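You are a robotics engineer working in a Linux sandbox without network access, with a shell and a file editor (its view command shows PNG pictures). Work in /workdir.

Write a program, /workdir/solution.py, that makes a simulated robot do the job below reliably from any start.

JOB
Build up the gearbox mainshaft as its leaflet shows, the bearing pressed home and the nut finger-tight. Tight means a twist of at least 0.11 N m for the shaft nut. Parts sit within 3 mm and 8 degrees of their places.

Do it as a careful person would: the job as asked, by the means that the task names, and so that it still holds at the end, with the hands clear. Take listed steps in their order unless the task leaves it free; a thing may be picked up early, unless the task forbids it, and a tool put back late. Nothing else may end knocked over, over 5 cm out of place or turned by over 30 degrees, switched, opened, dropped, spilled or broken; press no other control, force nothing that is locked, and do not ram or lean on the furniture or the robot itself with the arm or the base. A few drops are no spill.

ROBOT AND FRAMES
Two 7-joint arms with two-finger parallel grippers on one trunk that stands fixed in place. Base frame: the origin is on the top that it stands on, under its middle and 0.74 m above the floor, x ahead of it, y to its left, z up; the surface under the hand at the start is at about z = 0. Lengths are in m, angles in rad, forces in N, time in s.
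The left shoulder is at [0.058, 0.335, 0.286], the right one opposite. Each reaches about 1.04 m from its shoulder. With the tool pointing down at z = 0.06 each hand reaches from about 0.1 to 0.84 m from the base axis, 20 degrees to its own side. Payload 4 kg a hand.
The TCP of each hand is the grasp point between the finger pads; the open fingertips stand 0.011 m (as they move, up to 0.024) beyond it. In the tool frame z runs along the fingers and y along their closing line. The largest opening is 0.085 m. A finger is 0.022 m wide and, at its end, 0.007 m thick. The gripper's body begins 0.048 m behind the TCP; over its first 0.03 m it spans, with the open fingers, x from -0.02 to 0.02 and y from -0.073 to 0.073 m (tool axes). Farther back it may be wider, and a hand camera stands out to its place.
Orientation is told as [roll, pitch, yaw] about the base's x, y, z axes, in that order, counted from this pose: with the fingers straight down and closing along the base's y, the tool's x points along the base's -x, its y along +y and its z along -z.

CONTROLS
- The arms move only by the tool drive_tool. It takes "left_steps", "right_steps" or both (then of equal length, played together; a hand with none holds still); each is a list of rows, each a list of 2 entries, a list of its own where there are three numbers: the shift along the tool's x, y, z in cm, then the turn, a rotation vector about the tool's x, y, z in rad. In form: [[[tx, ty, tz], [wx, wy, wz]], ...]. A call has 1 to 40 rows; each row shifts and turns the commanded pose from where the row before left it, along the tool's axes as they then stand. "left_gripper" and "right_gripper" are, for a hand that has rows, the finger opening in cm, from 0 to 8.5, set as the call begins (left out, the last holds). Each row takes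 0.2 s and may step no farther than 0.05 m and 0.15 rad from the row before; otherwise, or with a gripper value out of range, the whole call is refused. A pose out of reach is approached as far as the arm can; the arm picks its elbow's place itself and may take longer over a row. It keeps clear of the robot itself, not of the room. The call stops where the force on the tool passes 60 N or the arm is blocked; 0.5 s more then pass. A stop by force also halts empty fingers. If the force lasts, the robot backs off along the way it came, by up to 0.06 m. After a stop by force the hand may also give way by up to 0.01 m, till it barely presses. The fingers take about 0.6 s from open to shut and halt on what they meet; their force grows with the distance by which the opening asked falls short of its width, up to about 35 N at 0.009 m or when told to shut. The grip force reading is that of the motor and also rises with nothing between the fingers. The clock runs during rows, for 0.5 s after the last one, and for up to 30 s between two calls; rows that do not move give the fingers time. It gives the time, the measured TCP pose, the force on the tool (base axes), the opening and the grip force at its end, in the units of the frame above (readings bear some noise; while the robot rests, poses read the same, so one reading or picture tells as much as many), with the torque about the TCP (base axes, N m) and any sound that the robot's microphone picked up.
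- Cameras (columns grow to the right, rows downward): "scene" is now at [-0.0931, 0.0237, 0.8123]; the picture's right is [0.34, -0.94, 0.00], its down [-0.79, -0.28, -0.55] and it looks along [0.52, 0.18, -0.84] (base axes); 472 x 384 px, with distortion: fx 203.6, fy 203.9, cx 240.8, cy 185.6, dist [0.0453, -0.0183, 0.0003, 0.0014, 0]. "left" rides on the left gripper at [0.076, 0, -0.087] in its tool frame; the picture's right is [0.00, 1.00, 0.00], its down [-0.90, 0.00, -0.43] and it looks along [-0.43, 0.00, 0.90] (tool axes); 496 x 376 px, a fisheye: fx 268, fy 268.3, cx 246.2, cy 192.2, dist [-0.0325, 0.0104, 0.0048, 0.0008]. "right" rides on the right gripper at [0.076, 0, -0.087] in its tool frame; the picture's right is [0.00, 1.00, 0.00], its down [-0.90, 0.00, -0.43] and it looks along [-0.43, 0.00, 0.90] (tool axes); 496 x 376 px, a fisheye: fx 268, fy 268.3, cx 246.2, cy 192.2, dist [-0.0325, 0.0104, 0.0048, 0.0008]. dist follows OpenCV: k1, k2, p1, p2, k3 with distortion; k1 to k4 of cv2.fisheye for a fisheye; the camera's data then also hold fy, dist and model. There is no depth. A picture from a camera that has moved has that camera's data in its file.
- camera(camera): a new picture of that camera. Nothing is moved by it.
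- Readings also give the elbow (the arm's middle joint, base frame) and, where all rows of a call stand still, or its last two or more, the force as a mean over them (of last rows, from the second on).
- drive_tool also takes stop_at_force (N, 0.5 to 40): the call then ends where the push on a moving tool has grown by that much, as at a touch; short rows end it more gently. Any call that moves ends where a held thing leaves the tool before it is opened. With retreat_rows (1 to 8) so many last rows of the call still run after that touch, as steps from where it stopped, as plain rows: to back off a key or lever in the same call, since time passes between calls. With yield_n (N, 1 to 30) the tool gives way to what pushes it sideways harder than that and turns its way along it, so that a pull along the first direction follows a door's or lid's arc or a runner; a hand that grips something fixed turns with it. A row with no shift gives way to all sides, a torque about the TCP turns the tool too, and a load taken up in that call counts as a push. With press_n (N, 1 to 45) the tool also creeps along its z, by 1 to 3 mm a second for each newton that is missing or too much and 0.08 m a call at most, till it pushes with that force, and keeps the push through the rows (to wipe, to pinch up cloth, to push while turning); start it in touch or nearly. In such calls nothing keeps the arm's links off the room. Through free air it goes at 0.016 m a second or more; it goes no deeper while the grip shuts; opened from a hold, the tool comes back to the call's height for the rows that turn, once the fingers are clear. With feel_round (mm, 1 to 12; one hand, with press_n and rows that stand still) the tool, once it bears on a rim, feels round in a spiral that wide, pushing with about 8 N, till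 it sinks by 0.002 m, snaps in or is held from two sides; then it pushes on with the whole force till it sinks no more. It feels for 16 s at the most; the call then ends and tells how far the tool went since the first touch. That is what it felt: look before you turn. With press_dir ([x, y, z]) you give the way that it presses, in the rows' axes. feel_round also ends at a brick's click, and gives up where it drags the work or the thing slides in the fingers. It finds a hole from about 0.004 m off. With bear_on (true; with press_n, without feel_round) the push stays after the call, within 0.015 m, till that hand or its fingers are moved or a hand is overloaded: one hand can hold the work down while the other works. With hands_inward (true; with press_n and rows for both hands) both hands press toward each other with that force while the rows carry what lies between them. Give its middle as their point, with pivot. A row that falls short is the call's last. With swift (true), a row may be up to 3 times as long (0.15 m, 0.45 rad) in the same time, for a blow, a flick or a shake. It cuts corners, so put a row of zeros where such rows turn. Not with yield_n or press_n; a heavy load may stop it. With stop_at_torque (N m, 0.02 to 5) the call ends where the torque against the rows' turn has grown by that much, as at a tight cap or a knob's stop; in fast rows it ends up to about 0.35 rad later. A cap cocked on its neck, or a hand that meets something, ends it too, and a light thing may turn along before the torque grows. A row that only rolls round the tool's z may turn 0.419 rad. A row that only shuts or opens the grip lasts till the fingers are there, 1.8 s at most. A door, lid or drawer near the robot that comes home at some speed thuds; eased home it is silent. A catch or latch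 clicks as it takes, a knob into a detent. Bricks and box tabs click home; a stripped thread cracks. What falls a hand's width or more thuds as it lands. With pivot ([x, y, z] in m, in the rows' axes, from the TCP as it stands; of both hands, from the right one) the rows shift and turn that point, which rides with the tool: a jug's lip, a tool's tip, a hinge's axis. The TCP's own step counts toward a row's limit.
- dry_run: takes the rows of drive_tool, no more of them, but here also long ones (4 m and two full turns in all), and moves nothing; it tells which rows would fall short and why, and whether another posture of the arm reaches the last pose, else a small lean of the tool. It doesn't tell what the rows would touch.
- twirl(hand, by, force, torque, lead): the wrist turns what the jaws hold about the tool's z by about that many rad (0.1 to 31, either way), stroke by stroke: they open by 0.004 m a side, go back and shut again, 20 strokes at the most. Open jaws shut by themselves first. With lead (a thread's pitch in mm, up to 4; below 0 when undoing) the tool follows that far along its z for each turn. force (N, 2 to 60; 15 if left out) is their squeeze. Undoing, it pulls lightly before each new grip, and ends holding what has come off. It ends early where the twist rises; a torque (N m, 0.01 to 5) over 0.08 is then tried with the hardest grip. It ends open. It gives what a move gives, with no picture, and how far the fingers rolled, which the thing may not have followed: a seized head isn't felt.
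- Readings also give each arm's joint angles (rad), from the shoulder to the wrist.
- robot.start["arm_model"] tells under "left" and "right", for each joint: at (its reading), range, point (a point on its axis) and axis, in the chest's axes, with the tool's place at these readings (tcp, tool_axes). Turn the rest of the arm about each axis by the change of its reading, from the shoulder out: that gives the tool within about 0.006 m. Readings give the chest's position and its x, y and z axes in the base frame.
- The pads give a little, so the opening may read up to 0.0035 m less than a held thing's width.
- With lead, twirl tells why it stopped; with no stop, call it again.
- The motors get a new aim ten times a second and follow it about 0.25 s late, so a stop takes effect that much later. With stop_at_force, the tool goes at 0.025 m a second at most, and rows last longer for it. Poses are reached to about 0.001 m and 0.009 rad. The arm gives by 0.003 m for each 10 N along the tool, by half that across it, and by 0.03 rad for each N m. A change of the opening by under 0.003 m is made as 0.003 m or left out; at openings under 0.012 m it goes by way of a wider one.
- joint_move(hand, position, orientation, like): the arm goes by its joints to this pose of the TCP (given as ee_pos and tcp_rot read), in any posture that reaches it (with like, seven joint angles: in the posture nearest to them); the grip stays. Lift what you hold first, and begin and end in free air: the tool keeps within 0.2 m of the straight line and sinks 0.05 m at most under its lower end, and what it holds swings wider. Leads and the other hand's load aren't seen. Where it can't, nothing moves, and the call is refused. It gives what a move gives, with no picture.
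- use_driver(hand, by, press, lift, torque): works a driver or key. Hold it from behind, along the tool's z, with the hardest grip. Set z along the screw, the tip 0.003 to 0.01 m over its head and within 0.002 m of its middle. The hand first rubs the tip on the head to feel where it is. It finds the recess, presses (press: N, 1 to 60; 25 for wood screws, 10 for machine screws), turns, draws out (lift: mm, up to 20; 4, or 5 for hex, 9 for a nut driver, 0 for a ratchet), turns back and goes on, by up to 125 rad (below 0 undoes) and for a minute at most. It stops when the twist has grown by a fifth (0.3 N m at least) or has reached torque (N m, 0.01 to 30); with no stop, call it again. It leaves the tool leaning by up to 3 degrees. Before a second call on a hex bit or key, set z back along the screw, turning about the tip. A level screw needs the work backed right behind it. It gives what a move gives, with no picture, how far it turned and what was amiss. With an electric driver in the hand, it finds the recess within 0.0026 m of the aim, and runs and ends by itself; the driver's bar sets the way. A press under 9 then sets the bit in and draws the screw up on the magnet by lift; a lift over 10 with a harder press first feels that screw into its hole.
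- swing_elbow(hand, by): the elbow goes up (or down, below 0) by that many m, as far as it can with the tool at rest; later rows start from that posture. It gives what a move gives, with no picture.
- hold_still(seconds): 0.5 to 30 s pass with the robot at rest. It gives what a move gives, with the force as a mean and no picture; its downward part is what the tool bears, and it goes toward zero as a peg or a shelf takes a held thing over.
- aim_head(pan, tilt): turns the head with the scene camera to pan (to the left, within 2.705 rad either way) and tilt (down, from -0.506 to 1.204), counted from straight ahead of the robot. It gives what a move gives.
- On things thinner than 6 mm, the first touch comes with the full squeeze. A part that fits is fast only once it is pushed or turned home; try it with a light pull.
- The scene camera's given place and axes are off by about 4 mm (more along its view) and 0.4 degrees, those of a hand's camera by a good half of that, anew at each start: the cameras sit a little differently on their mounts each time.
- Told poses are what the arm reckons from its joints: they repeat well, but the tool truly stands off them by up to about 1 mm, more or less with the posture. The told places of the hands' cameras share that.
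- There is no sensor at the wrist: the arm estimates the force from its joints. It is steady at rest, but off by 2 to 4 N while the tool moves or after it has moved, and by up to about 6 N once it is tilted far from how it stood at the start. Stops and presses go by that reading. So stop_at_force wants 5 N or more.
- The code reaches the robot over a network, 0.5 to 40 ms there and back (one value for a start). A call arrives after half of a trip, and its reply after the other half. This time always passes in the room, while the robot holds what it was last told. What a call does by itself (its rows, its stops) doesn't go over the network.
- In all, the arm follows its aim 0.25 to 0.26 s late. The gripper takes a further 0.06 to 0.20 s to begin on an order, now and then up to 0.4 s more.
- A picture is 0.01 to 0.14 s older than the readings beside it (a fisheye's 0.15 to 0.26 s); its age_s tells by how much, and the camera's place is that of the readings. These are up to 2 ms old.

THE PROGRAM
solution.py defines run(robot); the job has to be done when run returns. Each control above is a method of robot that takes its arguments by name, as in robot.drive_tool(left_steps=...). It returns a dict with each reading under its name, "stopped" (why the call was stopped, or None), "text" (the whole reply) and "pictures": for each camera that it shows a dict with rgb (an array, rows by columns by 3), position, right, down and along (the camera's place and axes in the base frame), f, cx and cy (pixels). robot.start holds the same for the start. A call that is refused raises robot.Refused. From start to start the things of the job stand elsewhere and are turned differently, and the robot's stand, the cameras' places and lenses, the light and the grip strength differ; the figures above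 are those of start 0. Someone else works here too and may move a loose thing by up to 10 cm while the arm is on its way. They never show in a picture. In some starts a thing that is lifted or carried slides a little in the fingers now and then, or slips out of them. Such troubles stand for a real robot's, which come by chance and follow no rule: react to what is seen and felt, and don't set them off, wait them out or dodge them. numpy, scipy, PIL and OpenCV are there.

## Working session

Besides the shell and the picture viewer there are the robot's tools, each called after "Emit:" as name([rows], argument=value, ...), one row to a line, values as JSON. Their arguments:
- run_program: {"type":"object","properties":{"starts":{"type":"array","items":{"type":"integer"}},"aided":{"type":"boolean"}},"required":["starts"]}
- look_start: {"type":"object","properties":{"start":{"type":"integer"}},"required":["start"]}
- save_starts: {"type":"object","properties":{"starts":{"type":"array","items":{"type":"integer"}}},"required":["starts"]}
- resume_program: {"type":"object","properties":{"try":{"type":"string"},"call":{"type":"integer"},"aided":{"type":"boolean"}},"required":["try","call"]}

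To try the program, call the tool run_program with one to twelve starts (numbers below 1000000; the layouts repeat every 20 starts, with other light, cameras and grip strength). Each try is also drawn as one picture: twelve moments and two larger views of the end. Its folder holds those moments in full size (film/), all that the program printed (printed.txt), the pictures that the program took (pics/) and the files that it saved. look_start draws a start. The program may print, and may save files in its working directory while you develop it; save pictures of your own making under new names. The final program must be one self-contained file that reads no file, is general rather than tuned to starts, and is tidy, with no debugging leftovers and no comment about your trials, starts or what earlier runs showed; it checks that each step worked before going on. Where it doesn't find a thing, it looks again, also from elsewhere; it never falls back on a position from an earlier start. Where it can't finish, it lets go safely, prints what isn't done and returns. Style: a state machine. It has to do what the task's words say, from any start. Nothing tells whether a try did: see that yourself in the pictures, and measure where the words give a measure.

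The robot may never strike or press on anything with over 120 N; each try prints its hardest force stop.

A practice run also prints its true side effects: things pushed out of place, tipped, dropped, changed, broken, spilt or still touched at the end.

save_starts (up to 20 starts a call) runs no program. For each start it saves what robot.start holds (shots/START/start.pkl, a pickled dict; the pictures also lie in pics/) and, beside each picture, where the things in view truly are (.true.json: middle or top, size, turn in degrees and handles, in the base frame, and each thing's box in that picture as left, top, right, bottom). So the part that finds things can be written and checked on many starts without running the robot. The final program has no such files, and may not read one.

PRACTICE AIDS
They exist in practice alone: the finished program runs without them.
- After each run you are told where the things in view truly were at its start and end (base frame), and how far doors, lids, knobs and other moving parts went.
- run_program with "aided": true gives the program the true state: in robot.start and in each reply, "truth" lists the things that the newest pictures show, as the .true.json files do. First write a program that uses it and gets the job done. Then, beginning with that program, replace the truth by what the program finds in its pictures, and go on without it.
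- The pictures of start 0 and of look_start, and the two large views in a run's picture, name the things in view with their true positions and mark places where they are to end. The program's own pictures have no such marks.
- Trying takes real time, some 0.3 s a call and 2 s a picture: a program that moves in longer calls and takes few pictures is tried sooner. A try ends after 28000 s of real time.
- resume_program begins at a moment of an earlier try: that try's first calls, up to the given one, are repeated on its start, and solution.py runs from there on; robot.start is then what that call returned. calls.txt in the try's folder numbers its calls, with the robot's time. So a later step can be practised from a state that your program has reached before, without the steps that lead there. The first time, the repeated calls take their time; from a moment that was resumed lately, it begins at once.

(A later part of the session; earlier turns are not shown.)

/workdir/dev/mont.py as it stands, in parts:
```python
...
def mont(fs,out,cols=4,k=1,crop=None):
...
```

Emit:
resume_program(try="008_start2", call=276, aided=true)

```text
start 2: the program ran to its end; ended at 555 s after 70 calls; force stops 0; side effects: none; picture: runs/010_start2/film.png
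truly, at the start (base frame, m): thrust collar middle [0.385, 0.229, 0.015], turned -98.0 degrees; bronze bush middle [0.511, -0.203, 0.008], turned -94.0 degrees; large golden gear middle [0.354, 0.137, 0.019], turned -69.0 degrees; thrust collar middle [0.46, 0.173, 0.022], turned -90.0 degrees; double sliding gear middle [0.287, -0.192, 0.029], turned 77.0 degrees; thrust collar middle [0.361, -0.222, 0.015], turned -69.0 degrees; bronze bush middle [0.47, -0.07, 0.02], turned 97.0 degrees; black gear middle [0.384, -0.125, 0.019], turned -128.0 degrees; small splined gear middle [0.52, 0.115, 0.007], turned -9.0 degrees; thrust collar middle [0.46, -0.235, 0.022], turned -90.0 degrees; seal sleeve middle [0.268, 0.149, 0.017], turned -53.0 degrees; ball bearing middle [0.11, 0.052, 0.006], turned 126.0 degrees; shaft nut middle [0.484, 0.046, 0.018], turned -50.0 degrees; spark plug middle [0.487, 0.342, 0.048], turned -90.0 degrees; gearbox mainshaft middle [0.365, 0.0, 0.104], turned -90.0 degrees; carrier nut middle [0.41, 0.33, 0.006], turned -90.0 degrees
truly, at the end (base frame, m): large golden gear middle [0.365, 0.0, 0.071], turned -153.0 degrees; double sliding gear middle [0.365, 0.0, 0.102], turned 149.0 degrees; black gear middle [0.365, -0.001, 0.132], turned -38.0 degrees; small splined gear middle [0.365, 0.0, 0.147], turned 153.0 degrees; seal sleeve middle [0.365, 0.0, 0.178], turned -143.0 degrees; ball bearing middle [0.365, 0.0, 0.167], turned 127.0 degrees; shaft nut middle [0.365, 0.0, 0.189], turned -73.0 degrees; gearbox mainshaft middle [0.365, 0.0, 0.104], turned -90.0 degrees; new armature middle [0.44, -0.426, 0.06], turned -90.0 degrees; burnt armature middle [0.44, -0.354, 0.06], turned -90.0 degrees; mainshaft leaflet middle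 [0.657, 0.003, 0.133], turned -90.0 degrees; end cover middle [0.295, -0.36, 0.014], turned -90.0 degrees; brush plate middle [0.295, -0.455, 0.006], turned -90.0 degrees; armature stand middle [0.44, -0.39, 0.015], turned -90.0 degrees; starter case middle [0.355, -0.585, 0.071], turned -90.0 degrees; carrier nut middle [0.355, 0.33, 0.006], turned -90.0 degrees
]
     true turn gearbox mainshaft [0.365, 0.0, 0.104] -90.0 0 [0.012, 0.196]
0 2.897 [0.09, -0.07, 0.06] 0.0248 []
     true turn shaft nut [0.365, 0.0, 0.19] 101.0 0 [0.185, 0.196]
     true turn gearbox mainshaft [0.365, 0.0, 0.104] -90.0 0 [0.012, 0.196]
1 2.747 [-0.03, -0.33, 0.05] 0.0248 []
2 2.587 [-0.21, 0.0, 0.09] 0.0248 []
3 2.409 [-0.12, -0.04, -0.04] 0.0248 []
     true turn shaft nut [0.365, 0.0, 0.19] 67.0 0 [0.184, 0.195]
     true turn gearbox mainshaft [0.365, 0.0, 0.104] -90.0 0 [0.012, 0.196]
4 2.229 [0.04, 0.02, -0.06] 0.0248 []
5 2.044 [-0.24, 0.0, -0.01] 0.0248 []
6 1.864 [-0.05, 0.02, -0.04] 0.0248 []
     true turn shaft nut [0.365, 0.0, 0.19] 33.0 0 [0.184, 0.195]
     true turn gearbox mainshaft [0.365, 0.0, 0.104] -90.0 0 [0.012, 0.196]
7 1.691 [0.05, -0.14, 0.01] 0.0248 []
8 1.574 [0.02, -0.05, -0.05] 0.0248 []
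9 1.475 [-0.21, -0.05, -0.01] 0.0248 []
     true turn shaft nut [0.365, 0.0, 0.19] 8.0 0 [0.184, 0.195]
     true turn gearbox mainshaft [0.365, 0.0, 0.104] -90.0 0 [0.012, 0.196]
10 1.372 [-0.09, -0.04, -0.05] 0.0248 []
11 1.26 [0.01, -0.11, 0.04] 0.0248 []
12 1.155 [0.04, 0.15, -0.07] 0.0248 []
     true turn shaft nut [0.365, 0.0, 0.19] -12.0 0 [0.184, 0.195]
     true turn gearbox mainshaft [0.365, 0.0, 0.104] -90.0 0 [0.012, 0.196]
13 1.052 [0.05, 0.14, -0.03] 0.0248 []
14 0.953 [0.0, 0.1, 0.04] 0.0248 []
15 0.843 [-0.18, 0.06, 0.06] 0.0248 []
     true turn shaft nut [0.365, 0.0, 0.19] -33.0 0 [0.184, 0.195]
     true turn gearbox mainshaft [0.365, 0.0, 0.104] -90.0 0 [0.012, 0.196]
16 0.742 [-0.1, 0.02, 0.06] 0.0248 []
17 0.642 [-0.05, -0.12, 0.01] 0.0248 []
18 0.532 [-0.07, -0.08, 0.12] 0.0248 []
     true turn shaft nut [0.365, 0.0, 0.189] -53.0 0 [0.184, 0.195]
     true turn gearbox mainshaft [0.365, 0.0, 0.104] -90.0 0 [0.012, 0.196]
19 0.435 [0.05, 0.07, -0.03] 0.0248 []
20 0.33 [0.07, 0.04, 0.07] 0.0248 []
21 0.237 [0.21, 0.01, 0.06] 0.0248 []
     true turn shaft nut [0.365, 0.0, 0.189] -73.0 0 [0.184, 0.195]
     true turn gearbox mainshaft [0.365, 0.0, 0.104] -90.0 0 [0.012, 0.196]
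     true turn shaft nut [0.365, 0.0, 0.189] -73.0 0 [0.184, 0.195]
     true turn gearbox mainshaft [0.365, 0.0, 0.104] -90.0 0 [0.012, 0.196]
open       l t=555.5 p=[365.1   1.  207.9] err=[-0.1  0.2  0.4] rerr=[ 0.003  0.002 -0.01 ] F=[-0.5 -1.4 -0.4] Tz=0.01 gap=0.0337 roll=0.24  
     true turn shaft nut [0.365, 0.0, 0.189] -73.0 0 [0.184, 0.195]
     true turn gearbox mainshaft [0.365, 0.0, 0.104] -90.0 0 [0.012, 0.196]
```

```bash
cd /workdir; d=$(ls -d runs/* | tail -1); cut -c1-230 $d/printed.txt | grep -v "mainshaft \[0.365, -\?0.0, 0.104\] -90.0 0"
```

```text
touch      l t=453.1 p=[365.5   0.1 217. ] err=[ 0.2 -0.   0. ] rerr=[ 0.    -0.001  0.001] F=[-0.5  0.3  0.7] Tz=0.11 gap=0.0221 roll=1.00 stopped in row 7 (left hand): the force on the tool changed by as much as was asked; the c
     true touch shaft nut [0.365, 0.0, 0.197] 60.0 0 [0.192, 0.203]
first      l t=456.2 p=[365.2   0.4 216.2] err=[-0.1  0.3 -0.8] rerr=[-0.002 -0.003 -0.002] F=[-0.8  0.6 -5.5] Tz=0.0 gap=0.0221 roll=-1.46  
back       l t=462.2 p=[364.5  -0.1 216.2] err=[-0.8 -0.2 -0.8] rerr=[ 0.  0. -0.] F=[-0.7 -0.6 -0.7] Tz=0.11 gap=0.034 roll=2.04  
grip       l t=463.3 p=[365.3   0.2 214.3] err=[-0.   0.1  0.6] rerr=[-0.001 -0.003  0.002] F=[-0.8 -0.8  2. ] Tz=0.18 gap=0.0221 roll=2.04  
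turn       l t=468.5 p=[365.4   0.3 212.9] err=[ 0.1  0.2 -0.8] rerr=[-0.002 -0.004 -0.   ] F=[ 1.2 -1.3 -2.9] Tz=-0.03 gap=0.0221 roll=-1.46  
     true turn shaft nut [0.365, 0.0, 0.195] -60.0 0 [0.19, 0.201]
back       l t=474.7 p=[364.6  -0.6 213.9] err=[-0.7 -0.7  0.2] rerr=[ 0.002 -0.007  0.009] F=[-1.5 -0.8 -1.1] Tz=0.04 gap=0.034 roll=2.05  
grip       l t=475.8 p=[365.4  -0.2 212.9] err=[ 0.1 -0.3  0.4] rerr=[ 0.002 -0.007 -0.002] F=[ 1.1 -0.1  1. ] Tz=-0.01 gap=0.0221 roll=2.04  
turn       l t=480.2 p=[365.6   0.3 211.4] err=[ 0.3  0.2 -1.1] rerr=[-0.004 -0.003  0.002] F=[ 0.9 -0.7 -0.4] Tz=0.01 gap=0.0221 roll=-1.45  
     true turn shaft nut [0.365, 0.0, 0.194] 0.0 0 [0.189, 0.2]
back       l t=485.9 p=[365.1   0.1 212.9] err=[-0.2 -0.   0.4] rerr=[ 0.003 -0.004  0.005] F=[-0.6 -0.6 -0.8] Tz=0.04 gap=0.034 roll=2.04  
grip       l t=487.0 p=[365.1   0.1 211.5] err=[-0.2 -0.   0.3] rerr=[ 0.002 -0.003 -0.   ] F=[-1.1 -2.   0.4] Tz=0.01 gap=0.0221 roll=2.03  
turn       l t=492.1 p=[365.3   0.2 209.9] err=[-0.   0.1 -1.3] rerr=[-0.003 -0.002  0.002] F=[ 2.1 -2.3 -2.9] Tz=-0.04 gap=0.0221 roll=-1.45  
     true turn shaft nut [0.365, 0.0, 0.193] 60.0 0 [0.187, 0.198]
back       l t=498.4 p=[364.4  -0.9 210.7] err=[-0.9 -1.  -0.5] rerr=[ 0.004 -0.006  0.005] F=[-0.2 -0.4 -0.2] Tz=0.0 gap=0.034 roll=2.04  
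grip       l t=499.4 p=[364.8   0.5 210.4] err=[-0.5  0.4  0.4] rerr=[ 0.004 -0.006  0.005] F=[-0.6  1.   1.8] Tz=0.03 gap=0.0221 roll=2.04  
turn       l t=505.7 p=[364.9   0.2 209.2] err=[-0.4  0.1 -0.8] rerr=[-0.004 -0.004 -0.   ] F=[-0.6 -0.8 -2.6] Tz=0.04 gap=0.0221 roll=-1.44  
     true turn shaft nut [0.365, 0.0, 0.192] 120.0 0 [0.186, 0.197]
back       l t=511.9 p=[364.8  -0.4 210.1] err=[-0.5 -0.5  0.1] rerr=[ 0.003 -0.004  0.005] F=[-0.6 -0.1 -0.9] Tz=0.13 gap=0.034 roll=2.09  
grip       l t=513.0 p=[365.3  -0.3 208.8] err=[-0.  -0.4  0.1] rerr=[ 0.004 -0.006  0.005] F=[ 0.9 -0.1 -0.8] Tz=0.01 gap=0.0221 roll=2.09  
turn       l t=520.0 p=[365.3   0.1 207.2] err=[-0.  -0.  -1.5] rerr=[-0.002 -0.005 -0.   ] F=[ 2.1 -0.4 -2.1] Tz=0.01 gap=0.0221 roll=-1.48  
     true turn shaft nut [0.365, 0.0, 0.19] 180.0 0 [0.185, 0.196]
back       l t=526.3 p=[364.6  -0.  208.1] err=[-0.7 -0.1 -0.6] rerr=[ 0.003 -0.001  0.005] F=[ 0.1 -0.2 -1.6] Tz=-0.03 gap=0.034 roll=2.04  
grip       l t=527.4 p=[365.2   0.1 208.4] err=[-0.1 -0.   0.9] rerr=[ 0.004 -0.002  0.005] F=[-0.2 -0.2  1.3] Tz=-0.03 gap=0.0221 roll=2.04  
turn       l t=529.0 p=[365.5  -0.  208.1] err=[0. 0. 0.] rerr=[0. 0. 0.] F=[ 0.1 -0.8 -0.1] Tz=0.1 gap=0.0221 roll=1.36 stopped in row 4 (left hand): the torque grew by the amount asked; the commanded pose is now the measured one
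     true turn shaft nut [0.365, 0.0, 0.19] 112.0 0 [0.185, 0.196]
0 2.897 [0.09, -0.07, 0.06] 0.0248 []
     true turn shaft nut [0.365, 0.0, 0.19] 101.0 0 [0.185, 0.196]
1 2.747 [-0.03, -0.33, 0.05] 0.0248 []
2 2.587 [-0.21, 0.0, 0.09] 0.0248 []
3 2.409 [-0.12, -0.04, -0.04] 0.0248 []
     true turn shaft nut [0.365, 0.0, 0.19] 67.0 0 [0.184, 0.195]
4 2.229 [0.04, 0.02, -0.06] 0.0248 []
5 2.044 [-0.24, 0.0, -0.01] 0.0248 []
6 1.864 [-0.05, 0.02, -0.04] 0.0248 []
     true turn shaft nut [0.365, 0.0, 0.19] 33.0 0 [0.184, 0.195]
7 1.691 [0.05, -0.14, 0.01] 0.0248 []
8 1.574 [0.02, -0.05, -0.05] 0.0248 []
9 1.475 [-0.21, -0.05, -0.01] 0.0248 []
     true turn shaft nut [0.365, 0.0, 0.19] 8.0 0 [0.184, 0.195]
10 1.372 [-0.09, -0.04, -0.05] 0.0248 []
11 1.26 [0.01, -0.11, 0.04] 0.0248 []
12 1.155 [0.04, 0.15, -0.07] 0.0248 []
     true turn shaft nut [0.365, 0.0, 0.19] -12.0 0 [0.184, 0.195]
13 1.052 [0.05, 0.14, -0.03] 0.0248 []
14 0.953 [0.0, 0.1, 0.04] 0.0248 []
15 0.843 [-0.18, 0.06, 0.06] 0.0248 []
     true turn shaft nut [0.365, 0.0, 0.19] -33.0 0 [0.184, 0.195]
16 0.742 [-0.1, 0.02, 0.06] 0.0248 []
17 0.642 [-0.05, -0.12, 0.01] 0.0248 []
18 0.532 [-0.07, -0.08, 0.12] 0.0248 []
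     true turn shaft nut [0.365, 0.0, 0.189] -53.0 0 [0.184, 0.195]
19 0.435 [0.05, 0.07, -0.03] 0.0248 []
20 0.33 [0.07, 0.04, 0.07] 0.0248 []
21 0.237 [0.21, 0.01, 0.06] 0.0248 []
     true turn shaft nut [0.365, 0.0, 0.189] -73.0 0 [0.184, 0.195]
     true turn shaft nut [0.365, 0.0, 0.189] -73.0 0 [0.184, 0.195]
open       l t=555.5 p=[365.1   1.  207.9] err=[-0.1  0.2  0.4] rerr=[ 0.003  0.002 -0.01 ] F=[-0.5 -1.4 -0.4] Tz=0.01 gap=0.0337 roll=0.24  
     true turn shaft nut [0.365, 0.0, 0.189] -73.0 0 [0.184, 0.195]
```

```bash
cd /workdir; ls; ls dev; cat dev/p0_head.py dev/p3_arm.py dev/dbg.py
```

```text
dev
lsall.py
pics
runs
shots
solution.py
start0
base.py
dbg.py
geo.py
mont.py
p0_head.py
p3_arm.py
pr.sh
t_mech.py
t_nut.py
t_nut2.py
"""Builds up the gearbox mainshaft as its leaflet shows."""
import cv2
import numpy as np
from scipy.spatial.transform import Rotation

UP = np.array([0.0, 0.0, 1.0])
STILL = [[0.0, 0.0, 0.0], [0.0, 0.0, 0.0]]
HAND_CAMERA = np.array([0.076, 0.0, -0.087])
WRIST_TO_TCP = 0.309


def unit(v):
    return v / np.linalg.norm(v)


def wrap(angle, period=2 * np.pi):
    return (angle + period / 2) % period - period / 2


def rotation(vector):
    return Rotation.from_rotvec(vector).as_matrix()


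def rotation_vector(matrix):
    return Rotation.from_matrix(matrix).as_rotvec()


def swing(start, end):
    """The shortest rotation vector that takes one direction to another."""
    axis = np.cross(start, end)
    size = np.linalg.norm(axis)
    return axis * np.arctan2(size, start @ end) / max(size, 1e-12)


def tool_axes(heading, tilt=0.0):
    """Fingers down, camera toward heading; tilt swings the fingers to the camera's side."""
    return rotation(UP * heading) @ np.diag([1.0, -1.0, -1.0]) @ rotation([0.0, tilt, 0.0])


def split_axes(axes):
    """The heading of a tool's camera, and the swing of its fingers from straight down."""
    lean = swing(-UP, axes[:, 2])
    x = rotation(-lean) @ axes[:, 0]
    return np.arctan2(x[1], x[0]), lean


def fingertip(opening):
    """How far the fingertips stand beyond the TCP."""
    return np.sqrt(0.0567 ** 2 - (opening / 2 - 0.0055) ** 2) - 0.0323


class Arm:
    """One arm: keeps track of its commanded pose and turns poses into rows."""

    def __init__(self, robot, side):
        self.robot, self.side = robot, side
        model = robot.start["arm_model"][side] if "arm_model" in robot.start else MODEL[side]
        self.shoulder = np.array(model["point"][1]) + robot.start["chest position"]
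        self.roll_sense = np.sign(model["axis"][6][2])
        self.read(robot.start)
        self.aim, self.aim_axes = self.position, self.axes

    def read(self, reply):
        self.reply = reply
        self.position = np.array(reply[self.side + "_ee_pos"])
        turn = Rotation.from_euler("xyz", reply[self.side + "_tcp_rot"]).as_matrix()
        self.axes = turn @ np.diag([-1.0, 1.0, -1.0])
        self.force = np.array(reply[self.side + "_contact_force"])
        self.opening = reply[self.side + "_finger_gap"]
        self.roll = self.roll_sense * reply[self.side + "_joint angles"][6]

    def polar(self, position, axes):
        """Bearing, distance and height of the wrist from the shoulder."""
        wrist = position - WRIST_TO_TCP * axes[:, 2] - self.shoulder
        return np.array([np.arctan2(wrist[1], wrist[0]), np.hypot(wrist[0], wrist[1]), wrist[2]])

    def roll_at(self, position, axes):
        return wrap(split_axes(axes)[0] - self.polar(position, axes)[0])

    def reaches(self, position, axes):
        _, out, height = self.polar(position, axes)
        return (0.258 < np.hypot(out, height) < 0.715 and out > 0.17
                and abs(self.roll_at(position, axes)) < 2.6)

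    def line(self, position, axes=None, step=0.04, start=None):
        """Poses along a straight line."""
        origin, origin_axes = start or (self.aim, self.aim_axes)
        turn = rotation_vector(axes @ origin_axes.T) if axes is not None else np.zeros(3)
        count = int(max(np.linalg.norm(position - origin) / step, np.linalg.norm(turn) / 0.13)) + 1
        return [(origin + s * (position - origin), rotation(s * turn) @ origin_axes)
                for s in np.arange(1, count + 1) / count]

    def arc(self, position, axes, start=None):
        """Poses along a way round the shoulder on which the wrist does not wind up."""
        ends = []
        for p, a in (start or (self.aim, self.aim_axes), (position, axes)):
            ends.append(np.r_[self.polar(p, a)[:2], p[2], self.roll_at(p, a), split_axes(a)[1]])
        if start is None:
            ends[0][3] = self.roll + wrap(ends[0][3] - self.roll)
        for count in range(1, 80):
            poses = []
            for s in np.arange(count + 1) / count:
                bearing, out, height, roll, *lean = ends[0] + s * (ends[1] - ends[0])
                a = rotation(lean) @ tool_axes(bearing + roll)
                p = self.shoulder + out * np.array([np.cos(bearing), np.sin(bearing), 0.0]) + WRIST_TO_TCP * a[:, 2]
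                poses.append((np.r_[p[:2], height], a))
            if all(np.linalg.norm(q - p) < 0.045 and np.trace(a.T @ b) > 1 + 2 * np.cos(0.14)
                   for (p, a), (q, b) in zip(poses, poses[1:])):
                break
        return poses[1:]

    def route(self, position, axes, height, start=None):
        """Poses that go up to a height, across, and down."""
        origin, origin_axes = start or (self.aim, self.aim_axes)
        first, last = (np.r_[p[:2], max(p[2], height)] for p in (origin, position))
        across = self.arc(last, axes, start=(first, origin_axes))
        return (self.line(first, start=(origin, origin_axes)) + across
                + self.line(position, start=(last, axes)))

    def rows(self, poses):
        rows, (position, axes) = [], (self.aim, self.aim_axes)
        for p, a in poses:
            rows.append([(100 * axes.T @ (p - position)).tolist(), rotation_vector(axes.T @ a).tolist()])
            position, axes = p, a
        return rows

    def drive(self, poses, opening=None, rest=0, **options):
        """Plays the poses; returns whether the last one was reached."""
        poses = list(poses) or [(self.aim, self.aim_axes)]
        poses += poses[-1:] * rest
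        if opening is not None:
            options[self.side + "_gripper"] = 100 * float(np.clip(opening, 0.0, 0.085))
        for first in range(0, len(poses), 40):
            batch, origin = poses[first:first + 40], self.aim
            self.read(self.robot.drive_tool(**{self.side + "_steps": self.rows(batch)}, **options))
            self.aim, self.aim_axes = batch[-1]
            if "press_n" in options:
                self.aim = self.aim + self.axes[:, 2] * (self.axes[:, 2] @ (self.position - self.aim))
            elif self.reply["stopped"] and "stop_at_force" in options and "row's line" in self.reply["text"]:
                way = unit(self.aim - origin + 1e-9)
                self.aim = origin + way * (way @ (self.position - origin))
                return False
            elif self.reply["stopped"] or "out of reach" in self.reply["text"]:
                self.aim, self.aim_axes = self.position, self.axes
                return False
        return True

    def trim(self, gain=0.5):
        """In free air: lets the remembered commanded pose follow the measured one."""
        self.aim = self.aim + gain * (self.position - self.aim)
        self.aim_axes = rotation(gain * rotation_vector(self.axes @ self.aim_axes.T)) @ self.aim_axes

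    def move(self, position, axes=None, step=0.04, **options):
        return self.drive(self.line(position, axes, step), **options)

    def grip(self, opening):
        self.drive([], opening=opening, rest=1)


import pickle, json, time
np.set_printoptions(precision=4,suppress=True,linewidth=200)
MODEL={'left': {'at': [-0.30072, 0.43302, 0.48276, 1.38928, -0.20054, 1.36781, -2.35637], 'range': [[-3.05433, 3.05433], [-2.19911, 2.19911], [-3.05433, 3.05433], [0.03491, 2.53073], [-3.05433, 3.05433], [-2.04204, 2.04204], [-3.05433, 3.05433]], 'point': [[0.06, 0.33, -0.1283], [0.0584, 0.3351, 0.0], [0.1408, 0.3674, 0.191], [0.2294, 0.3889, 0.3807], [0.3779, 0.5287, 0.3375], [0.4514, 0.602, 0.3161], [0.4515, 0.6018, 0.1486]], 'axis': [[0.0, 0.0, -1.0], [-0.2963, 0.9551, 0.0], [0.4007, 0.1243, 0.9077], [-0.6649, 0.7211, 0.1948], [0.6923, 0.6928, -0.2017], [-0.7074, 0.7068, -0.0003], [0.0001, -0.0003, -1.0]], 'slides': [False, False, False, False, False, False, False], 'tcp': [0.4515, 0.6018, 0.0066], 'tool_axes': [[-1.0, -0.0005, -0.0001], [-0.0005, 1.0, -0.0003], [0.0001, -0.0003, -1.0]]}, 'right': {'at': [0.80215, 0.37141, -0.00297, 1.44723, 0.00175, 1.32261, 2.33612], 'range': [[-3.05433, 3.05433], [-2.19911, 2.19911], [-3.05433, 3.05433], [0.03491, 2.53073], [-3.05433, 3.05433], [-2.04204, 2.04204], [-3.05433, 3.05433]], 'point': [[0.06, -0.33, -0.1283], [0.0639, -0.3337, 0.0], [0.1215, -0.2833, 0.1961], [0.17, -0.224, 0.3921], [0.3054, -0.0739, 0.341], [0.3765, 0.0002, 0.315], [0.3765, 0.0004, 0.1476]], 'axis': [[0.0, 0.0, 1.0], [-0.7188, 0.6952, 0.0], [-0.2522, -0.2608, -0.9319], [-0.7208, 0.6932, 0.0011], [-0.6718, -0.6989, 0.2453], [-0.7211, 0.6929, -0.0007], [-0.0008, 0.0001, 1.0]], 'slides': [False, False, False, False, False, False, False], 'tcp': [0.3766, 0.0003,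 0.0055], 'tool_axes': [[-1.0, 0.0001, -0.0008], [0.0001, 1.0, -0.0001], [0.0008, -0.0001, -1.0]]}}
LOG=[]
def show(s,tag=''):
    r=s.reply
    known=('t:','left_','right_','chest','head','left joints','right joints')
    extra=[l for l in r['text'].split('\n') if not l.startswith(known) and l!=r['stopped']]
    print(f"{tag:10s} {s.side[0]} t={r['t']} p={s.position*1000} err={np.round((s.position-s.aim)*1000,1)} rerr={rotation_vector(s.axes@s.aim_axes.T).round(3)} F={s.force} Tz={r[s.side+'_torque'][2]} gap={s.opening} roll={s.roll:.2f}",(r['stopped'] or '')[:200],extra or '')
def dump(): pickle.dump(LOG,open('log.pkl','wb'))
```

```bash
cd /workdir; cat dev/geo.py dev/mont.py dev/t_mech.py dev/t_nut2.py; ls shots/3 shots/3/pics; ls runs
```

```text
import numpy as np, cv2, json
from PIL import Image
class Pic:
    def __init__(s,d):
        s.rgb=np.asarray(d['rgb']); s.o=np.array(d['position'],float)
        M=np.array([d['right'],d['down'],d['along']],float).T
        u,_,vt=np.linalg.svd(M); s.R=u@vt
        s.f=np.array([d['f'],d.get('fy',d['f'])]); s.c=np.array([d['cx'],d['cy']]); s.k=np.array(d['dist']); s.model=d['model']
    @staticmethod
    def load(path):
        d=json.load(open(path[:-4]+'.json')); d['rgb']=np.array(Image.open(path).convert('RGB')); return Pic(d)
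    def project(s,P):
        q=(np.asarray(P,float)-s.o)@s.R
        if s.model=='fisheye':
            r=np.hypot(q[...,0],q[...,1]); t=np.arctan2(r,q[...,2]); t2=t*t; k=s.k
            td=t*(1+t2*(k[0]+t2*(k[1]+t2*(k[2]+t2*k[3]))))
            return q[...,:2]*(td/np.maximum(r,1e-12))[...,None]*s.f+s.c
        x=q[...,0]/q[...,2]; y=q[...,1]/q[...,2]; r2=x*x+y*y; k=s.k
        g=1+r2*(k[0]+r2*(k[1]+r2*k[4]))
        return np.stack([x*g+2*k[2]*x*y+k[3]*(r2+2*x*x), y*g+k[2]*(r2+2*y*y)+2*k[3]*x*y],-1)*s.f+s.c
    def ray(s,uv):
        m=(np.asarray(uv,float)-s.c)/s.f; td=np.linalg.norm(m,axis=-1); t=td.copy(); k=s.k
        for _ in range(8):
            t2=t*t; t=td/(1+t2*(k[0]+t2*(k[1]+t2*(k[2]+t2*k[3]))))
        d=np.concatenate([m*(np.sin(t)/np.maximum(td,1e-12))[...,None],np.cos(t)[...,None]],-1)
        return d@s.R.T
    def hit(s,uv,z):
        d=s.ray(uv); return s.o+d*((z-s.o[2])/d[...,2])[...,None]
    def sample(s,P,interp=cv2.INTER_CUBIC):
        uv=s.project(P).astype(np.float32)
        return cv2.remap(s.rgb,uv[...,0],uv[...,1],interp)
    def plane(s,c,ex,ey,nx,ny,res):
        a=(np.arange(nx)-(nx-1)/2)*res; b=(np.arange(ny)-(ny-1)/2)*res
        P=np.array(c)+a[None,:,None]*np.array(ex)+b[:,None,None]*np.array(ey)
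        return s.sample(P)
import sys,glob
from PIL import Image, ImageDraw
def mont(fs,out,cols=4,k=1,crop=None):
    ims=[Image.open(f).convert('RGB') for f in fs]
    if crop: ims=[i.crop(crop) for i in ims]
    ims=[i.resize((int(i.width*k),int(i.height*k)),Image.LANCZOS) for i in ims]
    w=max(i.width for i in ims);h=max(i.height for i in ims)
    W=Image.new('RGB',(w*cols,h*((len(ims)+cols-1)//cols)))
    for n,i in enumerate(ims):
        ImageDraw.Draw(i).text((3,3),fs[n].split('/')[-1],fill=(255,255,0))
        W.paste(i,((n%cols)*w,(n//cols)*h))
    W.save(out)
if __name__=='__main__':
    run=sys.argv[1]; a=int(sys.argv[2]); b=int(sys.argv[3]); cols=int(sys.argv[4]); k=float(sys.argv[5])
    crop=tuple(map(int,sys.argv[6].split(','))) if len(sys.argv)>6 else None
    fs=[f for f in sorted(glob.glob(f'runs/{run}*/pics/*.png')) if '/000_' not in f]
    print(len(fs)); mont(fs[a:b],'pics/m.png',cols,k,crop)
PARTS=[('thrust collar',0.032,0.006,0.058),('bronze bush',0.026,0.015,0.064),('large golden gear',0.058,0.014,0.064),('thrust collar',0.032,0.006,0.079),
('double sliding gear',0.043,0.034,0.085),('thrust collar',0.032,0.006,0.119),('bronze bush',0.026,0.015,0.125),('black gear',0.051,0.014,0.125),('small splined gear',0.038,0.014,0.140),
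('thrust collar',0.032,0.006,0.154),('ball bearing',0.042,0.011,0.160),('seal sleeve',0.023,0.010,0.171),('shaft nut',0.022,0.011,0.181)]
S=np.array([0.365,0.0,0])
def truth(robot,A):
    return robot.camera(camera='scene')['truth']
def stack(robot,A,tag,n=1):
    r=robot.camera(camera=A.side); LOG.append((tag,A.reply,r))
    L=[t for t in r['truth'] if np.hypot(t['centre'][0]-S[0],t['centre'][1]-S[1])<0.03]
    for t in sorted(L,key=lambda t:t['foot_top_z'][0])[-n:]+[t for t in L if t['name']=='gearbox mainshaft']: print('     true',tag,t['name'],t['centre'],t['yaw'],t['tilt'],t['foot_top_z'])
PARK={'left':(np.array([0.30,0.58,0.33]),tool_axes(2.2)),'right':(np.array([0.32,-0.42,0.33]),tool_axes(1.2))}
def run(robot):
    L=Arm(robot,'left'); Rr=Arm(robot,'right')
    for A in (L,Rr):
        A.drive(A.arc(*PARK[A.side])); show(A,'park')
    cur=L
    for name,w,h,seat in PARTS:
      while True:
        t=[t for t in truth(robot,L) if t['name']==name and np.hypot(t['centre'][0]-S[0],t['centre'][1]-S[1])>0.03][0]
        print('=====',name,t['centre'],t['yaw'],t['tilt'])
        P=np.array(t['centre']); foot,top=t['foot_top_z']
        A=L if P[1]>0.0 else Rr
        if A is not cur: cur.drive(cur.route(*PARK[cur.side],0.26)); cur=A
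        hd=-np.pi/2 if A is Rr else np.pi/2
        if P[0]<0.2: hd=0
        if P[0]>0.45: hd=np.pi*0.75*(1 if A is Rr else -1)
        hp=0.0
        if name in('double sliding gear','small splined gear'):
            hp=wrap(hd+np.radians(-90-t['yaw']),np.pi/3)
        if name=='shaft nut':
            hd+=wrap(np.radians(t['yaw'])-hd,np.pi/3)
        R=tool_axes(hd)
        depth=min(h-0.001,0.012)
        off=fingertip(w)-depth+h     # TCP above foot
        A.drive(A.route(np.r_[P[:2],foot+off+0.04],R,0.26),opening=w+0.016); show(A,'hover'); A.trim()
        A.move(np.r_[P[:2],foot+off],step=0.015)
        A.grip(0); show(A,'grip')
        rel=A.axes.T@(np.r_[P[:2],foot]-A.position); rel[1]=0
        R=tool_axes(hp)
        at=lambda z,dx=0,dy=0: S+[dx,dy,z]-R@rel
        A.drive(A.route(at(0.202),R,0.26)); show(A,'over'); A.trim()
        stack(robot,A,'over')
        if A.opening>0.01: break
      if name=='shaft nut': break
      zend=max(seat+0.0005,0.152-rel[2])
      if seat!=0.079 and seat!=0.119 and (seat,h)!=(0.125,0.015) and seat!=0.154:
        for dx,dy,da in [(0.001,0,0),(0.002,0,0),(0.003,0,0),(0,0.0015,0)]+([(0,0,4),(0,0,8),(0,0,14)] if 'sliding' in name or 'splined' in name else []):
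          if 'gear' in name and h==0.014 and w>0.05: break
          A.move(at(0.202,dx,dy),tool_axes(hp+np.radians(da)))
          A.move(at(max(zend,0.150),dx,dy),step=0.004,stop_at_force=6); show(A,f'try{dx*1000},{dy*1000},{da}'); print('   foot at',A.position[2]-rel[2])
          stack(robot,A,'try')
          A.move(at(0.202,dx,dy),step=0.01)
          if A.opening<0.01: return dump()
      A.move(at(0.202),R)
      A.move(at(zend),step=0.004,stop_at_force=6); show(A,'down'); print('   foot at',A.position[2]-rel[2])
      A.grip(w+0.012); show(A,'open')
      if name=='ball bearing':
          A.move(S+[0,0,0.205]); A.grip(0.019)
          A.move(S+[0,0,0.19],step=0.002,stop_at_force=6); show(A,'touch')
          for f in (10,20,30,40):
              A.drive([],rest=8,press_n=f); show(A,f'press{f}'); stack(robot,A,'press')
      A.move(S+[0,0,0.26]); stack(robot,A,'end')
    dump()
S=np.array([0.365,0.0,0])
def stack(robot,A,tag,n=1):
    r=robot.camera(camera=A.side); LOG.append((tag,A.reply,r))
    L=[t for t in r['truth'] if np.hypot(t['centre'][0]-S[0],t['centre'][1]-S[1])<0.03]
    for t in sorted(L,key=lambda t:t['foot_top_z'][0])[-n:]+[t for t in L if t['name']=='gearbox mainshaft']: print('     true',tag,t['name'],t['centre'],t['yaw'],t['tilt'],t['foot_top_z'])
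def run(robot):
    A=Arm(robot,'left')
    A.move(A.position+[0.0012,0,-0.002])
    A.move(np.r_[A.aim[:2],0.21],step=0.002,stop_at_force=6); show(A,'touch'); stack(robot,A,'touch')

    def roll(by,sink=0,step=0.41,**kw):
        n=int(np.ceil(abs(by)/step))
        poses=[(A.aim-UP*sink*i/n,A.aim_axes@rotation([0,0,by*i/n])) for i in range(1,n+1)]
        return A.drive(poses,**kw)
    A.aim_axes=tool_axes(split_axes(A.axes)[0])
    roll(np.pi); show(A,'first')
    total=np.pi
    for k in range(6):
        A.grip(0.034)
        roll(-5*np.pi/3); show(A,'back')
        A.move(A.aim-UP*(0.00125+(0.002 if k==0 else 0)),opening=0.0,rest=2); show(A,'grip')
        if k<3: roll(5*np.pi/3)
        else: roll(5*np.pi/3,stop_at_torque=0.15)
        show(A,'turn'); total+=5*np.pi/3
        stack(robot,A,'turn')
    A.grip(0.034); roll(-5*np.pi/3); A.grip(0.0)
    for k in range(22):
        roll(0.2 if k<8 else 0.12,rest=1); print(k,round(A.roll,3),A.reply['left_torque'],A.opening,[l for l in A.reply['text'].split('\n') if 'heard' in l])
        if k%3==0: stack(robot,A,'turn')
        if abs(A.reply['left_torque'][2])>0.8: break
    stack(robot,A,'turn')
    A.grip(0.034); show(A,'open'); stack(robot,A,'turn')
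    dump()
shots/3:
pics
start.pkl

shots/3/pics:
000_left.json
000_left.png
000_left.true.json
000_right.json
000_right.png
000_right.true.json
000_scene.json
000_scene.png
000_scene.true.json
002_start1
003_start3
004_start3
005_start3
006_start0
007_start0
008_start2
009_start2
010_start2
```

```bash
cd /workdir; python - <<'E'
from dev.mont import mont
mont([f'shots/{i}/pics/000_scene.png' for i in (0,1,7,8,15,18)],'pics/m.png',3,1.3)
E
cat shots/3/pics/000_scene.true.json | head -c 3000; ls runs/004_start3/pics | head -60; cat lsall.py
```

```text
{"time_s": 0.0, "things": [{"name": "thrust collar", "centre": [0.358, 0.244, 0.015], "size": [0.032, 0.032, 0.006], "yaw": -104.0, "tilt": 0, "foot_top_z": [0.012, 0.018], "box": [203, 160, 210, 166]}, {"name": "bronze bush", "centre": [0.291, -0.085, 0.02], "size": [0.026, 0.026, 0.015], "yaw": 156.0, "tilt": 0, "foot_top_z": [0.012, 0.027], "box": [272, 180, 278, 187]}, {"name": "large golden gear", "centre": [0.194, 0.139, 0.019], "size": [0.059, 0.057, 0.014], "yaw": -151.0, "tilt": 0, "foot_top_z": [0.012, 0.026], "box": [215, 190, 230, 204]}, {"name": "thrust collar", "centre": [0.41, 0.223, 0.022], "size": [0.032, 0.032, 0.006], "yaw": -90.0, "tilt": 0, "foot_top_z": [0.019, 0.025], "box": [210, 151, 217, 157]}, {"name": "double sliding gear", "centre": [0.278, 0.34, 0.02], "size": [0.05, 0.05, 0.034], "yaw": 5.0, "tilt": 15, "foot_top_z": [-0.003, 0.043], "box": [177, 169, 189, 180]}, {"name": "thrust collar", "centre": [0.358, -0.163, 0.015], "size": [0.032, 0.032, 0.006], "yaw": -93.0, "tilt": 0, "foot_top_z": [0.012, 0.018], "box": [289, 170, 296, 177]}, {"name": "bronze bush", "centre": [0.373, -0.054, 0.02], "size": [0.026, 0.026, 0.015], "yaw": -53.0, "tilt": 0, "foot_top_z": [0.012, 0.027], "box": [267, 164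, 273, 170]}, {"name": "black gear", "centre": [0.143, -0.046, 0.014], "size": [0.052, 0.05, 0.014], "yaw": -88.0, "tilt": 15, "foot_top_z": [0.0, 0.027], "box": [257, 209, 270, 221]}, {"name": "small splined gear", "centre": [0.293, 0.185, 0.019], "size": [0.038, 0.038, 0.014], "yaw": 47.0, "tilt": 0, "foot_top_z": [0.012, 0.026], "box": [213, 172, 221, 181]}, {"name": "thrust collar", "centre": [0.41, -0.185, 0.022], "size": [0.032, 0.032, 0.006], "yaw": -90.0, "tilt": 0, "foot_top_z": [0.019, 0.025], "box": [294, 161, 302, 167]}, {"name": "seal sleeve", "centre": [0.297, -0.163, 0.017], "size": [0.023, 0.023, 0.01], "yaw": -133.0, "tilt": 0, "foot_top_z": [0.012, 0.022]}, {"name": "ball bearing", "centre": [0.217, 0.261, 0.018], "size": [0.042, 0.042, 0.011], "yaw": -148.0, "tilt": 0, "foot_top_z": [0.012, 0.023], "box": [192, 184, 202, 193]}, {"name": "shaft nut", "centre": [0.313, -0.294, 0.006], "size": [0.025, 0.022, 0.011], "yaw": 170.0, "tilt": 0, "foot_top_z": [0.0, 0.011], "box": [319, 184, 325, 190]}, {"name": "burnt armature", "centre": [0.39, -0.304, 0.06], "size": [0.04, 0.04, 0.108], "yaw": -90.0, "tilt": 0, "foot_top_z": [0.006, 0.114], "box": [321, 159, 334, 173]}, {"name": "mainshaft leaflet", "centre": [0.571, -0.001, 0.133], "size": [0.42, 0.193, 0.265], "yaw": -90.0, "tilt": 0, "foot_top_z": [0.0, 0.265], "box": [219, 77, 319, 155]}, {"name": "new armature", "centre": [0.39, -0.376, 0.06], "size": [0.04, 0.04, 0.108], "yaw": -90.0, "tilt": 0, "foot_top_z": [0.006, 0.114], "box": [338, 161, 353, 174]}]}000_left.json
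000_left.png
000_right.json
000_right.png
000_scene.json
000_scene.png
004_right.json
004_right.png
006_right.json
006_right.png
008_right.json
008_right.png
012_right.json
012_right.png
014_right.json
014_right.png
019_right.json
019_right.png
021_right.json
021_right.png
023_right.json
023_right.png
026_right.json
026_right.png
028_right.json
028_right.png
033_left.json
033_left.png
035_left.json
035_left.png
038_left.json
038_left.png
040_left.json
040_left.png
042_left.json
042_left.png
import json,pickle,sys
for s in range(20):
    seen={}
    for c in ['scene','right','left']:
        for t in json.load(open(f'shots/{s}/pics/000_{c}.true.json'))['things']:
            seen[(t['name'],tuple(t['centre']))]=t
    d=pickle.load(open(f'shots/{s}/start.pkl','rb'))
    print('== start',s,'L',d['left_ee_pos'],d['left_tcp_rot'],'R',d['right_ee_pos'],d['right_tcp_rot'],d['head pan, tilt'])
    for k in sorted(seen):
        t=seen[k]
        if t['name'] in('spark plug','dowel pin','burnt armature'): continue
        print('   ',t['name'],t['centre'],t['size'],t['yaw'],t['tilt'],t['foot_top_z'],{a:b for a,b in t.items() if a not in('name','centre','size','yaw','tilt','foot_top_z','box')})
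```

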